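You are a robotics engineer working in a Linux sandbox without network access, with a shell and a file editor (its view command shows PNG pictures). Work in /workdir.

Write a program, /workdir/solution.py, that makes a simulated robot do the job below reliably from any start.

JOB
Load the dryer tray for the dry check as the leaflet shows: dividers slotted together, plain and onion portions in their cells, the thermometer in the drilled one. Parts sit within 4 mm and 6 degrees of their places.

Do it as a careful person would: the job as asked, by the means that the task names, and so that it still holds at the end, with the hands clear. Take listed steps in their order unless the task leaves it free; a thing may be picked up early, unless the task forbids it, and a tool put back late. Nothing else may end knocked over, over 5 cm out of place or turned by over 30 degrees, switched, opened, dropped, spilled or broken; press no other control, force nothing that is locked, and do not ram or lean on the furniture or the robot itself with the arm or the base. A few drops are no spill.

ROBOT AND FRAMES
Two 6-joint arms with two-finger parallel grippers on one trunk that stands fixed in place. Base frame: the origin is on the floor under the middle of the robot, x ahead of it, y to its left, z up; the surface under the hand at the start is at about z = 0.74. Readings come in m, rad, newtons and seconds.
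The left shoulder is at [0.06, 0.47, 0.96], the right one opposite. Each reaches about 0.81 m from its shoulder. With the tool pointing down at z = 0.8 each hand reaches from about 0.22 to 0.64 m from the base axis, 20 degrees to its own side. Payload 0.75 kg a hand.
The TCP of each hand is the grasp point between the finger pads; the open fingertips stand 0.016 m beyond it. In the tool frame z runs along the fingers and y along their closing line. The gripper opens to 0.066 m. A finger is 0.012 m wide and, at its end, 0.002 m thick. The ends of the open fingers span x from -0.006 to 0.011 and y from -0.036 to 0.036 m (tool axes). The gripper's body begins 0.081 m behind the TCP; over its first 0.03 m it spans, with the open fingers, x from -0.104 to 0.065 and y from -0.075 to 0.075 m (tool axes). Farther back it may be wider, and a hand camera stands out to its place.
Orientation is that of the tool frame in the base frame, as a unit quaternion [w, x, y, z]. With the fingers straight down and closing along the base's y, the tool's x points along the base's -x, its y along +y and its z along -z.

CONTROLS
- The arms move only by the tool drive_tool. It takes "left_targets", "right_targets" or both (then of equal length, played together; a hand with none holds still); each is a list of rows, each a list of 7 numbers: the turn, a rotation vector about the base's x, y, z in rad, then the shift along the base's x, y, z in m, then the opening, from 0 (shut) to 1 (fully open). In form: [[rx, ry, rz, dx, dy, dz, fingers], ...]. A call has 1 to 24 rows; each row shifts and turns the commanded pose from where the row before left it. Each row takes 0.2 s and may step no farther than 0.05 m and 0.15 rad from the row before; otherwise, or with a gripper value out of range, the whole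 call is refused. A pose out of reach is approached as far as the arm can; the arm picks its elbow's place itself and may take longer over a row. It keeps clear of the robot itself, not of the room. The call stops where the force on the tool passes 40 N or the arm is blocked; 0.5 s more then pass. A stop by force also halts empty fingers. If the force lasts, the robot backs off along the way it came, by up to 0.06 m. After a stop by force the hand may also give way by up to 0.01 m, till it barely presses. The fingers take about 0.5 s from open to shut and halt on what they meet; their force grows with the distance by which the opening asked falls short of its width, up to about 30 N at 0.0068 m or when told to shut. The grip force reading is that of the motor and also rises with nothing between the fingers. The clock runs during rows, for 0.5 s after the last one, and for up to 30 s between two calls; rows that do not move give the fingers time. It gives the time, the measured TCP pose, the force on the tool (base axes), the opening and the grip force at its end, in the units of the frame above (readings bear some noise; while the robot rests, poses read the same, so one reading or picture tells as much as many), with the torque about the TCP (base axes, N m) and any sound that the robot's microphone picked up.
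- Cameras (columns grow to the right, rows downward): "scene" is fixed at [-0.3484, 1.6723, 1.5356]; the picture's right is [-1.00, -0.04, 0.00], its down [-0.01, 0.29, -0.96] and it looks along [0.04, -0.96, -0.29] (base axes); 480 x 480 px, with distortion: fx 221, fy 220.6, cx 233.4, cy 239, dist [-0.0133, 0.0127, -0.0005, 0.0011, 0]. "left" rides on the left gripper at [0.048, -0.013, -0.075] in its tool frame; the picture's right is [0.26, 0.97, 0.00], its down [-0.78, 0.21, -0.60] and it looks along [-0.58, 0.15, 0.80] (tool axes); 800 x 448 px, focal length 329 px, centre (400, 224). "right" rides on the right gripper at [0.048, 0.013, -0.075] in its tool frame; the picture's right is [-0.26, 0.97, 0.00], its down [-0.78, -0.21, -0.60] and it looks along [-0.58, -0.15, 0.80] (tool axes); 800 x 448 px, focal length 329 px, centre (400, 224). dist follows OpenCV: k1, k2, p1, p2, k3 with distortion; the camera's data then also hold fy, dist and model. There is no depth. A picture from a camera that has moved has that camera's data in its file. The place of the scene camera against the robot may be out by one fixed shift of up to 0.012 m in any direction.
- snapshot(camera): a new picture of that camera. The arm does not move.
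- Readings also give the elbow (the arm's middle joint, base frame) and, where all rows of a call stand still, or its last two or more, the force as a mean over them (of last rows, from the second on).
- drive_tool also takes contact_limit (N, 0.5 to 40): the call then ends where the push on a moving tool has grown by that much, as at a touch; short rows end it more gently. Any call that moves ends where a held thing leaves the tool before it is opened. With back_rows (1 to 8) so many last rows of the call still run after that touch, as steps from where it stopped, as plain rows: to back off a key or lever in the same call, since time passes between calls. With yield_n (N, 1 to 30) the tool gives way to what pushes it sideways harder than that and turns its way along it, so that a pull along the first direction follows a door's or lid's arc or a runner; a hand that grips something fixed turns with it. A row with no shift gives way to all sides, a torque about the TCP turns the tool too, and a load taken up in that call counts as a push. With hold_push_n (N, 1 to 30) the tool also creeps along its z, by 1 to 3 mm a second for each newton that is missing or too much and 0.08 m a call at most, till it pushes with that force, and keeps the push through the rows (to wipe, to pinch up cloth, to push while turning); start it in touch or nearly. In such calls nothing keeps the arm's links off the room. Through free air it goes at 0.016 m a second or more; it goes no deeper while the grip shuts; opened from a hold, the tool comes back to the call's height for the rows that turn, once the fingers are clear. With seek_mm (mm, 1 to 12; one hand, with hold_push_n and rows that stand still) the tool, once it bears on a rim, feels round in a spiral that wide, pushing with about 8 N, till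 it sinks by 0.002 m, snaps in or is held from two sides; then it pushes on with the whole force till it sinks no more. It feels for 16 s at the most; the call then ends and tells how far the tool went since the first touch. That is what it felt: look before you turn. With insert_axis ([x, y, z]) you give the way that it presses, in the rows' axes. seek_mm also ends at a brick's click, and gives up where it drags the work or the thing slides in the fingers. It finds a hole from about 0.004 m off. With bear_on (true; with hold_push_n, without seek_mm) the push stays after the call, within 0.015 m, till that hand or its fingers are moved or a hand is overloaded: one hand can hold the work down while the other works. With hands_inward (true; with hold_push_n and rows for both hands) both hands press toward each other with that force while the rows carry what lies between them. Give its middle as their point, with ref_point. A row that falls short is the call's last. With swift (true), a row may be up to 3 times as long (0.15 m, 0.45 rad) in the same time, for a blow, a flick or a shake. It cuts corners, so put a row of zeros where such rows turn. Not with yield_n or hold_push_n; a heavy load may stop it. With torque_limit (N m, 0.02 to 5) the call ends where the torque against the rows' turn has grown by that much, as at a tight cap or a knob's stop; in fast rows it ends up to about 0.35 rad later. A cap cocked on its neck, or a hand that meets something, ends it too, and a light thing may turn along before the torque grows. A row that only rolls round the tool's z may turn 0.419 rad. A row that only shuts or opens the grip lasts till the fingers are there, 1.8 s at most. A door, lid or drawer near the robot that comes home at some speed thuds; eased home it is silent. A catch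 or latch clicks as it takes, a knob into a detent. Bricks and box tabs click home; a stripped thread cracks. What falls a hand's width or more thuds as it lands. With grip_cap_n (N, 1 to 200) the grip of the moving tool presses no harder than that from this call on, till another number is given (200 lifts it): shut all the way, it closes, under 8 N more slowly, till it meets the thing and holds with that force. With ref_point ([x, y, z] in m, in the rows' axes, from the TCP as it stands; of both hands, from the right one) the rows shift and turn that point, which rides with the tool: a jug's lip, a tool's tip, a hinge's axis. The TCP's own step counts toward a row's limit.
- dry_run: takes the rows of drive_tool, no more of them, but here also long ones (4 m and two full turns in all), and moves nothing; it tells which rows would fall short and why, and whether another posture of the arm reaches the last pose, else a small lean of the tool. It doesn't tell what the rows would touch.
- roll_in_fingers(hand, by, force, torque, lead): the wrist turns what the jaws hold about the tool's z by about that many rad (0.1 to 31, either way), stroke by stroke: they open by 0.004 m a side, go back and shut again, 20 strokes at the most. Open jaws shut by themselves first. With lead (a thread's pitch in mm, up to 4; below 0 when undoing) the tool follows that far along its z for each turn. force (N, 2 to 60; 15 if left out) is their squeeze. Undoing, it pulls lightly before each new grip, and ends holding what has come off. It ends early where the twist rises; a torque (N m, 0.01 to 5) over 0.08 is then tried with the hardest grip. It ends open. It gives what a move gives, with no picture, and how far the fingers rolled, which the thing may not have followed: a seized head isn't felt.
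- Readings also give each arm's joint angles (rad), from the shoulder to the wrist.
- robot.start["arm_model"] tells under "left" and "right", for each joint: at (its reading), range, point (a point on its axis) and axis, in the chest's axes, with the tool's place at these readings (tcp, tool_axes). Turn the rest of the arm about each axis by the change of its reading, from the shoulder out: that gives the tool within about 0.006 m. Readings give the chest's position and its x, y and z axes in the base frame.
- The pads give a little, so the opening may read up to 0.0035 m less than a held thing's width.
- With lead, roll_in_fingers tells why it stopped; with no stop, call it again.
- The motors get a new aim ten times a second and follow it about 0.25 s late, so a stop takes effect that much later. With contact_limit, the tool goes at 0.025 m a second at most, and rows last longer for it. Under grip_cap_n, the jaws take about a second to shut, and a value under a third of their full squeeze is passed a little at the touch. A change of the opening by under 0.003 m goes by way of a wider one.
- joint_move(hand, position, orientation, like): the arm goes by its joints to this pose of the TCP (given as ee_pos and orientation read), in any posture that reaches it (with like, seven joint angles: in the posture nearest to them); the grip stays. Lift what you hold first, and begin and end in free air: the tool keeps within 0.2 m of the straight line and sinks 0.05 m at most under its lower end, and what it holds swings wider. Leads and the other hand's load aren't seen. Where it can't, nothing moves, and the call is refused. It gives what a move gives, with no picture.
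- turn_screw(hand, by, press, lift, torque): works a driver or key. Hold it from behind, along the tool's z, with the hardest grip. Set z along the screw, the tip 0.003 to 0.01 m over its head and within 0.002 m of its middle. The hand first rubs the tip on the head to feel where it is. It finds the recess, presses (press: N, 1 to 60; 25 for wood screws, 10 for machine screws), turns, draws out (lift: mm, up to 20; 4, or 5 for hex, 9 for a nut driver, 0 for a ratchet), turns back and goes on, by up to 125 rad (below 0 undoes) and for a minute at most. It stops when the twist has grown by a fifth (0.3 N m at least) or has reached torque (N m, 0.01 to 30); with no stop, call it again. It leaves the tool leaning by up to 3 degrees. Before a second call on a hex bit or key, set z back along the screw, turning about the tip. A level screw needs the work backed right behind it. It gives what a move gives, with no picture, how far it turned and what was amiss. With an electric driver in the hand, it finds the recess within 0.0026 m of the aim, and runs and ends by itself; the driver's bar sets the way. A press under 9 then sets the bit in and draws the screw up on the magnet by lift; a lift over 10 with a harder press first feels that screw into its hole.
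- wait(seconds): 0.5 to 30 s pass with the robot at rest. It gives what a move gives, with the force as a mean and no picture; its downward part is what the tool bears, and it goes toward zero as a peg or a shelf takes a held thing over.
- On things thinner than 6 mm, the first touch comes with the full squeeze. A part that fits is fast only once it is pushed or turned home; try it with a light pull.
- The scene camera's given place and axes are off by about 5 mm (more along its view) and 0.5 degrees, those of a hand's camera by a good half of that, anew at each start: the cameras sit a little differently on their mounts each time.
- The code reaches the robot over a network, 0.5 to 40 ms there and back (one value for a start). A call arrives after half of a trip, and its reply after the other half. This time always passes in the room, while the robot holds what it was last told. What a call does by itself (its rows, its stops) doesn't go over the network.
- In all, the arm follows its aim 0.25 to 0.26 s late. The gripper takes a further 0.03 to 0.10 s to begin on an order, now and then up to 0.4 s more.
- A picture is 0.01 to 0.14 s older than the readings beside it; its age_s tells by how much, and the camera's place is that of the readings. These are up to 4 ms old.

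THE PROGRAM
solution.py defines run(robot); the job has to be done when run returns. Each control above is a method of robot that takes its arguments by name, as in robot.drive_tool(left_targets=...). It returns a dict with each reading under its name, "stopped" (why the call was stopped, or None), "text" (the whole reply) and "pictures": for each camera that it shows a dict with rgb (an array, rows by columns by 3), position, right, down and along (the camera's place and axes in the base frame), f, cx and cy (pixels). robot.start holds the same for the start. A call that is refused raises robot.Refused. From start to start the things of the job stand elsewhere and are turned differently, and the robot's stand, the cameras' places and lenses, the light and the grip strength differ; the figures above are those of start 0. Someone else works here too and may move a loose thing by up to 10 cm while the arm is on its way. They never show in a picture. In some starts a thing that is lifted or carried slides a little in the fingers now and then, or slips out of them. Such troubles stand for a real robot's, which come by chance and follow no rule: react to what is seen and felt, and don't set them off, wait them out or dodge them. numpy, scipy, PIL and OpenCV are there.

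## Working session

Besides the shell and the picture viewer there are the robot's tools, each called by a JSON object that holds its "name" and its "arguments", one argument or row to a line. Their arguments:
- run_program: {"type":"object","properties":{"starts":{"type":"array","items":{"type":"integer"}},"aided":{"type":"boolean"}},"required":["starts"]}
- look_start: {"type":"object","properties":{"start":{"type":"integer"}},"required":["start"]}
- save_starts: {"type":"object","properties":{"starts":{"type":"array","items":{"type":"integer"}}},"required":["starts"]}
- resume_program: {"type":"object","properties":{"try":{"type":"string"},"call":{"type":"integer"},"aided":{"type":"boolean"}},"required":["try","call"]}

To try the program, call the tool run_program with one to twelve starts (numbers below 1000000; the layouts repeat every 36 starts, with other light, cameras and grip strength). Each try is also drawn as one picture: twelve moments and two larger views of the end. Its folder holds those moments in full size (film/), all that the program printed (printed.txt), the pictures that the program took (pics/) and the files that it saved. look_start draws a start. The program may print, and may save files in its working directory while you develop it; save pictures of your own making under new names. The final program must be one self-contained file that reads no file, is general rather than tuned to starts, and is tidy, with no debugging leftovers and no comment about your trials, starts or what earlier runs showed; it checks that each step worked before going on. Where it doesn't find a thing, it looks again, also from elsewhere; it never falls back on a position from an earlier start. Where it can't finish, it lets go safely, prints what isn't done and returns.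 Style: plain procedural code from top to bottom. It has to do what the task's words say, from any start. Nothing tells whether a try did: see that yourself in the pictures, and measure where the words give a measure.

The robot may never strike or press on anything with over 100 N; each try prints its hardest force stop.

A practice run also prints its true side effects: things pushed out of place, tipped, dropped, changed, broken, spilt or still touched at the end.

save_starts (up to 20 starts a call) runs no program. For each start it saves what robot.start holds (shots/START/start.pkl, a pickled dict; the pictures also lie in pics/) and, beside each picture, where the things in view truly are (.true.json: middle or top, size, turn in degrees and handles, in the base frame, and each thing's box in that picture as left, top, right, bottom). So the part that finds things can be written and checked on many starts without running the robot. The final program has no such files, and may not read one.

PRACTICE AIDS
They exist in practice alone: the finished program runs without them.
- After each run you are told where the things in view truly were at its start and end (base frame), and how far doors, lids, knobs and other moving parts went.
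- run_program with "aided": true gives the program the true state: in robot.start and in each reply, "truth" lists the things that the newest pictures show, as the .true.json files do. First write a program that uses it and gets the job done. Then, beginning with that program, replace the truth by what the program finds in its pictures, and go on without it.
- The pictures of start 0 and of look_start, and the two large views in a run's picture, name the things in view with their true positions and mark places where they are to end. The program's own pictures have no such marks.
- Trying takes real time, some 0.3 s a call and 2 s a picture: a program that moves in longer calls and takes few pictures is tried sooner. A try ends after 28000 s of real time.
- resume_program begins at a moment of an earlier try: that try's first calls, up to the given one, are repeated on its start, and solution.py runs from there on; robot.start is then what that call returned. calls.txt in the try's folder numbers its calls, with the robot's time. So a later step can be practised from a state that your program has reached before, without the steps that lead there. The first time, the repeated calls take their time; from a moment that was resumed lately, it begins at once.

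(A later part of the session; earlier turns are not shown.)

```bash
cd /workdir && cat src/f_plan.py; cat ks.py
```

```text
# ------------------------------------------------------------------ choosing grips and viewpoints

FINGERTIP, PINCH = 0.016, 0.010
HOVER, CLOSE, ENTRY = 0.062, 0.04, 0.022
CARRY_HEIGHT, MEETING_HEIGHT = 0.82, 0.99
OPENINGS = {"portion": FULL_OPENING, "cross": 0.02, "long": 0.02, "tray": 0.02, "stem": 0.018, "dial": 0.046, "side": 0}
TWO_HANDED = ("long", "tray")
BODY_POINTS = np.array(list(itertools.product(np.linspace(-0.104, 0.065, 9), np.linspace(-0.075, 0.075, 7),
                                              (-0.081, -0.111))))


def finger_points(width):
    return np.array([(x * (0.007 + 0.2 * depth) + 0.001, side * (width / 2 + out * (0.002 + 0.41 * depth)),
                      FINGERTIP - depth) for depth in (0, 0.005, 0.01, 0.016, 0.024, 0.035, 0.05)
                     for x in (-1, -0.33, 0.33, 1) for side in (-1, 1) for out in (0, 1)])


def hand_points(width):
    return np.vstack([finger_points(width), BODY_POINTS, BODY_POINTS * (0.7, 0.9, 2)])


def hand_boxes(tool, width):
    """A gripper's fingers, body and wrist, as boxes with their poses."""
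    return [(tool, block(0.05, width + 0.05, 0.07, x=0.005, z=-0.046)),
            (tool, block(0.169, 0.15, 0.03, x=-0.0195, z=-0.096)), (tool, block(0.14, 0.13, 0.15, x=0.01, z=-0.186))]


def boxes_of(things):
    return [(thing.pose, solid) for thing in things if thing.hand is None for solid in thing.kind.solids]


def room_boxes(w, left_out=None):
    """The table, what stands behind the board, and the things, as boxes with their poses."""
    return ([(np.eye(4), block(4, 4, 0.2, z=TABLE_TOP - 0.1))] + surroundings(w)
            + boxes_of(thing for thing in w.things if thing is not left_out))


def obstacles(boxes):
    """Boxes as their inverse poses and half sizes."""
    return (np.array([inverse(pose @ shift(*corners.mean(axis=0))) for pose, corners in boxes]),
            np.array([(corners[1] - corners[0]) / 2 for _, corners in boxes]))


def clearance(around, points):
    """The least distance from the points to the obstacles; below zero they are inside."""
    poses, halves = around
    beyond = np.abs(points @ poses[:, :3, :3].transpose(0, 2, 1) + poses[:, None, :3, 3]) - halves[:, None]
    return (np.linalg.norm(np.maximum(beyond, 0), axis=2) + np.minimum(beyond.max(axis=2), 0)).min()


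def crowding(around, tool, width):
    """A cost for the gripper's coming too near to anything at this pose."""
    return (max(0, 0.004 - clearance(around, place_of(tool, finger_points(width)))) * 1500
            + max(0, 0.012 - clearance(around, place_of(tool, BODY_POINTS))) * 2000)


def drawn_back(tools, height):
    """Tool poses drawn back from a grip till they are this much higher, with the grip well in the camera's view."""
    tools, aside = tools.copy(), 0.014
    depths = (height - aside * tools[..., 2:3, 0]) / tools[..., 2:3, 2]
    tools[..., :3, 3] += aside * tools[..., :3, 0] + depths * tools[..., :3, 2]
    return tools


def lifted(pose, height=CARRY_HEIGHT):
    return shift(z=height - pose[2, 3]) @ pose


def pinches(spots):
    """Grips across a thing's y at spots (x, y, lowest point of the fingers, cost) and at any lean:
    the tool's poses in the thing's frame, and their costs."""
    tools, costs = [], []
    for (x, y, z, cost), flip, lean in itertools.product(spots, (0, np.pi), np.radians(np.arange(-35, 51, 5))):
        height = z + (FINGERTIP - PINCH) * np.cos(lean) + 0.007 * abs(np.sin(lean))
        tools.append(flat(x, y, height, flip) @ about(1, np.pi - lean) @ shift(z=-PINCH))
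        costs.append(cost)
    return np.array(tools), np.array(costs)


def round_grips(spots, angles):
    """Grips across the thermometer's axis at spots (z, depth in the fingers, cost), from all sides and at these angles
    (degrees, cost) to that axis: the tool's poses in its frame, and their costs."""
    choices = list(itertools.product(spots, angles, np.radians(np.arange(0, 360, 15))))
    return (np.array([flat(0, 0, z, spin) @ about(1, np.radians(angle)) @ shift(z=depth - FINGERTIP)
                      for (z, depth, _), (angle, _), spin in choices]),
            np.array([spot[2] + angle[1] for spot, angle, _ in choices]))


def pokes(x, y):
    """Shut fingers with their tips at a spot beside a thing, from all sides and at any lean:
    the tool's poses in its frame, and their costs."""
    choices = list(itertools.product((-0.004, -0.001, 0.002), np.radians(np.arange(0, 360, 15)),
                                     np.radians(np.arange(0, 51, 5))))
    return (np.array([flat(x, y, z + 0.007 * np.sin(lean), heading) @ about(1, np.pi - lean) @ shift(z=-FINGERTIP)
                      for z, heading, lean in choices]), np.array([300 * (z + 0.004) for z, _, _ in choices]))


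def both_ways(offsets):
    return sorted({sign * offset for offset in offsets for sign in (-1, 1)})


GRIPS = {
    "portion": pinches([(x, 0, z, 5000 * x**2 + 200 * (z + 0.006)) for x in both_ways((0, 0.008, 0.016, 0.026, 0.033, 0.039))
                        for z in (-0.006, -0.001)]),
    "cross": pinches([(x, 0, -0.004, 1200 * x**2) for x in both_ways((0.017, 0.023, 0.03, 0.04, 0.05, 0.06))]),
    "long": pinches([(x, 0, -0.004, 10 * abs(abs(x) - 0.19)) for x in both_ways((0.11, 0.19, 0.215))]),
    "tray": pinches([(x, -0.098, 0.001, 10 * abs(abs(x) - 0.2)) for x in both_ways((0.1, 0.2, 0.22))]),
    "stem": round_grips([(-0.027, 0.007, 0), (-0.022, 0.004, 1), (-0.018, 0.003, 2)],
                        [(angle, (angle / 80) ** 4) for angle in range(-100, 101, 10)]),
    "dial": round_grips([(0, 0.008, 0), (0, 0.003, 1)], [(angle, 0) for angle in range(0, 360, 10)]),
}


def plan_grip(thing, part, start, goal, arm, around, limit, choices=None):
    """The cheapest grip with which an arm takes a thing by this part from the start to the goal: its cost and pose."""
    tools, costs = choices or GRIPS[part]
    for pose in (start, goal):
        heights = (pose @ tools)[:, 2, :3]
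        leans = np.arctan2(-heights[:, 0], -heights[:, 2])
        costs = np.where(np.abs(leans - 0.13) < 0.92, costs + 2 * (leans - 0.1) ** 2 + 10 * heights[:, 1] ** 2, np.inf)
    tools, costs = tools[costs < limit], costs[costs < limit]
    way = [nudged(start, share * step_between(start, goal)) for share in np.linspace(0, 1, 7)]
    way = [start, *(way if part in ("tray", "side") else map(lifted, way)), goal]
    q = joints_for(arm, np.array([drawn_back(start @ tools, HOVER), *(pose @ tools for pose in way),
                                  drawn_back(goal @ tools, HOVER)]))
    margins = np.minimum(q - JOINT_LOW, JOINT_HIGH - q).min(axis=(0, 2))
    usable = (margins > 0) & (np.abs(np.diff(q, axis=0)).max(axis=(0, 2)) < 1.2)
    if part in TWO_HANDED:
        usable &= (tools[:, :3, 3] @ start[1, :3]) * arm.side > 0
    costs = costs + 20 * np.maximum(0.12 - margins, 0) + 5 * np.maximum(STRETCHED_ELBOW - 0.07 - q[..., 2].min(axis=0), 0)
    costs, best = np.where(usable, costs, np.inf), None
    for i in np.argsort(costs)[:150]:
        if costs[i] >= limit:
            break
        cost = costs[i] + sum(crowding(around, pose @ tools[i], OPENINGS[part])
                              for pose in ([start] if part == "tray" else [start, goal]))
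        if part in ("stem", "side"):
            cost += 2 * crowding(obstacles([(np.eye(4), thing.kind.solids[0])]), tools[i], OPENINGS[part])
        if cost < limit:
            limit, best = cost, (cost, tools[i])
    return best


def new_plan(thing, part, grips, end, cost, askew=np.eye(4)):
    """How to move a thing: the part to hold it by, the tools' poses in its frame by hand, its end pose, the cost,
    and how it lies askew to those grips before the fingers shut."""
    return SimpleNamespace(thing=thing, part=part, grips=grips, end=end, cost=cost, askew=askew)


def plan_move(w, thing, start, goal=None, limit=25.0):
    """The cheapest plan to move a thing or, without a goal, to lift it. Dividers and portions may end
    either way round, and a portion may be gripped a little rolled, which reaches farther."""
    around, best = obstacles(room_boxes(w, thing)), None
    rolls = (0, -0.11, 0.11, -0.2, 0.2) if thing.name == "portion" else [0]
    parts = ("stem", "dial") if thing.name == "thermometer" else [thing.name]
    flips, holders = [0] if goal is None or thing.name == "thermometer" else (0, np.pi), list(zip(HANDS))
    if thing.name in TWO_HANDED:
        flips, holders = [np.pi * (goal is not None and goal[:3, 0] @ start[:3, 0] < 0)], [HANDS]
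    for roll, part, flip, hands in itertools.product(rolls, parts, flips, holders):
        held, extra = start @ about(0, roll), 200 * roll**2
        end = held if goal is None else goal @ about(2, flip)
        grips = [plan_grip(thing, part, held, end, w.arms[hand], around, limit - extra) for hand in hands]
        if all(grips):
            limit = extra + max(cost for cost, _ in grips)
            best = new_plan(thing, part, {hand: tool for hand, (_, tool) in zip(hands, grips)}, end, limit, about(0, roll))
    return best


def body_points(thing, pose):
    """Points in the lower half of a thing at this pose."""
    return place_of(pose, list(itertools.product(np.linspace(-0.5, 0.5, 9), (-0.5, 0, 0.5), (-0.5, 0))) * thing.kind.size)


def plan_push(w, thing):
    """The cheapest push beside one end of a portion that turns it about its other end till it can be gripped.
    A push toward the robot costs more, as the portion may catch on the board's edge."""
    start, best, limit = flat(*thing.pose[:3, 3], yaw_of(thing.pose)), None, 80.0
    around, hand = obstacles(room_boxes(w, thing)), "left" if thing.pose[1, 3] > w.tray.pose[1, 3] else "right"
    room = min(clearance(around, body_points(thing, start)), 0.002) - 0.002
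    for x, y, out in itertools.product((-1, 1), (-1, 1), (0.04, 0.049)):
        choices = pokes(0.035 * x, out * y)
        for angle in (0.35, 0.6, 0.85, 1.1):
            end = start @ shift(-0.04 * x) @ about(2, -x * y * angle) @ shift(0.04 * x)
            if clearance(around, body_points(thing, end)) < room:
                break
            stroke = place_of(end, (0.035 * x, (out - 0.007) * y, 0)) - place_of(start, (0.035 * x, out * y, 0))
            push = plan_grip(thing, "side", start, shift(*stroke) @ start, w.arms[hand], around, 20, choices)
            cost = push and push[0] + 1000 * (out - 0.04) + 15 * (stroke[0] < 0)
            grip = push and plan_move(w, thing, resting(w, thing.name, *end[:2, 3], yaw_of(end)), None, (limit - cost) / 2)
            if grip:
                limit = cost + 2 * grip.cost
                best = new_plan(thing, "side", {hand: push[1]}, end, limit, inverse(thing.pose) @ start)
                best.stroke = stroke
    return best


def plan_offer(w, thing, start):
    """The left hand's best grip on the stem of the thermometer where it lies."""
    best = plan_grip(thing, "stem", start, start, w.arms["left"], obstacles(room_boxes(w, thing)), 25)
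    return best and new_plan(thing, "stem", {"left": best[1]}, start, best[0])


def plan_entry(w, thing, goal):
    """The right hand's grip on the dial for standing the thermometer at the goal. It leans, to see the stem."""
    for heading in np.radians([10, 25, -5, 40, -20]):
        tool = flat(*goal[:3, 3], heading) @ about(1, np.pi - 0.52) @ shift(z=0.008 - FINGERTIP)
        if joint_margin(w.arms["right"], np.array([tool, drawn_back(tool, HOVER)])).min() > 0.05:
            return new_plan(thing, "dial", {"right": inverse(goal) @ tool}, goal, 0)
    raise Trouble("the hole is out of reach")


def plan_meeting(w, stem_grip, dial_grip):
    """Poses in which the left hand holds out the thermometer by its stem and the right one takes its dial."""
    spins = np.array([about(2, spin) for spin in np.radians(np.arange(0, 360, 15))])
    options = []
    for heading, tilt in itertools.product(np.radians(np.arange(-150, -29, 15)), np.radians(np.arange(45, 136, 15))):
        pose = flat(w.tray.pose[0, 3] - 0.18, 0, MEETING_HEIGHT, heading) @ about(1, tilt)
        ranked = []
        for arm, grip in zip(w.arms.values(), (stem_grip, dial_grip)):
            tools = pose @ spins @ grip
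            margins = np.minimum(joint_margin(arm, tools), joint_margin(arm, tools @ shift(z=-HOVER)))
            costs = 20 * np.maximum(0.25 - margins, 0) + 0.3 * (joints_for(arm, tools)[:, 3:] - (0, 1.3, 0)) ** 2 @ (1, 1, 1)
            lowest = (hand_points(0.046) @ tools[:, 2, :3].T).min(axis=0) + tools[:, 2, 3]
            usable = (margins > 0.03) & (lowest > CARRY_HEIGHT + 0.03)
            ranked.append([(costs[i] + tools[i, 2, 2], tools[i]) for i in np.argsort(costs) if usable[i]][:4])
        options += [(a + b, left, right) for (a, left), (b, right) in itertools.product(*ranked)]
    for _, left, right in sorted(options, key=lambda option: option[0]):
        if min(clearance(obstacles(hand_boxes(a, 0.046)), place_of(b, hand_points(0.046)[len(finger_points(0)):]))
               for a, b in ((left, right), (right, left))) > 0.04:
            return left, right
    raise Trouble("the hands cannot meet")


def viewpoint(w, arm, target, heading, tilt, distance, others=()):
    """A free pose from which an arm's camera sees the target past the fingertips, as nearly as can be along
    this heading, tilt from the vertical and distance. Other boxes may be in the way. Returns its cost, too."""
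    sight = arm.mount[:3, :3] @ unit(np.array([0, -0.38, 1]))
    changes = np.array(list(itertools.product(np.radians(np.arange(-180, 180, 15)),
                                              np.radians(np.arange(-50, 21, 10)), (0, 0.04, 0.08, 0.14))))
    tools = np.array([flat(*target, heading + swing) @ about(1, np.pi + 0.26 - tilt - lean)
                      @ shift(*-(arm.mount[:3, 3] + (distance + farther) * sight)) for swing, lean, farther in changes])
    costs = np.abs(changes) @ (1, 1.3, 8) + 4 * np.maximum(STRETCHED_ELBOW - joints_for(arm, tools)[:, 2], 0)
    costs = np.where(joint_margin(arm, tools) > 0.03, costs, np.inf)
    around = obstacles(room_boxes(w) + list(others))
    for i in np.argsort(costs)[:np.isfinite(costs).sum()]:
        if clearance(around, place_of(tools[i], hand_points(FULL_OPENING))) > 0.025:
            return costs[i], tools[i]
    return np.inf, None


# kinematic simulation of the job loop
from off import *
st=pickle.load(open('shots/0/start.pkl','rb'));STEPS={k:list(v) for k,v in S.STEPS.items()}
def build(s):
    T=truth(s);w=NS(robot=None,arms={h:S.new_arm(h,st) for h in S.HANDS},things=[],subject=None,surveys=0,returns=0,troubled=False,finished=False)
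    tr=[x for x in T if 'tray' in x['name']][0]['centre']
    w.board=S.new_thing('board',S.flat(tr[0]-.076,tr[1],.744,-np.pi/2));w.tray=S.new_thing('tray',S.flat(tr[0],tr[1],.7585,-np.pi/2));w.things=[w.board,w.tray];w.home=w.tray.pose
    for x in T:
        for k in('long','cross','portion'):
            if k in x['name'] and not any(t.name==k and np.linalg.norm(t.pose[:2,3]-x['centre'][:2])<.02 for t in w.things) and S.missing(w).get(k):
                t=S.new_thing(k,S.resting(w,k,*x['centre'][:2],np.radians(x['yaw'])));w.things.append(t)
                if k=='portion': t.sort=x['name'].split()[0]
    w.things.append(S.new_thing('stand',S.shift(tr[0]+.057,tr[1]+.36,.761)))
    for k in STEPS: S.STEPS[k]=STEPS[k][:sum(t.sort==k for t in w.things)]
    return w
out=[]
def tag(plan):
    h,g=next(iter(plan.grips.items()));return plan.thing.sort[0]+(h[0].upper() if len(plan.grips)==1 else '')+('%.0f'%plan.cost if plan.cost>2.5 else '')
def carry(w,plan,base,onward=None):
    t=plan.thing;t.pose=plan.end;t.in_tray=S.over_tray(w,*t.pose[:2,3])
    ok=any(S.lies_at(t,w.tray.pose@p) for p in S.STEPS.get(t.sort,[]))
    out.append(tag(plan)+('' if ok else '>(%.2f,%.2f)'%tuple(t.pose[:2,3])))
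def slide(w,plan):
    out.append('[%s %+.0f]'%(tag(plan),1000*(plan.end[0,3]-plan.thing.pose[0,3])));S.move_to(w,plan.thing,plan.end)
def fin(w): w.finished=True
S.carry,S.slide,S.stand_thermometer=carry,slide,fin
def push(w,plan):
    t=plan.thing;h,g=next(iter(plan.grips.items()));P=g
    t.pose=S.resting(w,t.name,*plan.end[:2,3],S.yaw_of(plan.end));out.append('{push %s ->%.3f %.3f y%.0f lean%.0f tip %s}'%(tag(plan),*t.pose[:2,3],np.degrees(S.yaw_of(t.pose)),np.degrees(np.arccos(-P[2,2])),S.place_of(g,(0,0,.016))))
S.push_round=push
if __name__=='__main__':
  miss=S.missing
  for s in map(int,sys.argv[1:]) if sys.argv[1:] else range(36):
    S.missing=miss;w=build(s);out.clear();t0=time.time();S.missing=lambda w:{}
    try:
        for _ in range(40):
            S.work(w)
            if w.finished: break
        else: out.append('LOOP')
    except S.Trouble as e:
        out.append('STUCK '+str(e)+' '+str([(t.pose[:2,3].round(3).tolist(),round(np.degrees(S.yaw_of(t.pose)))) for t in S.open_places(w,S.next_step(w))[1]] if S.next_step(w) else ''))
    print(s,w.home[:2,3],' '.join(out),'%.0fs'%(time.time()-t0),flush=True)
```

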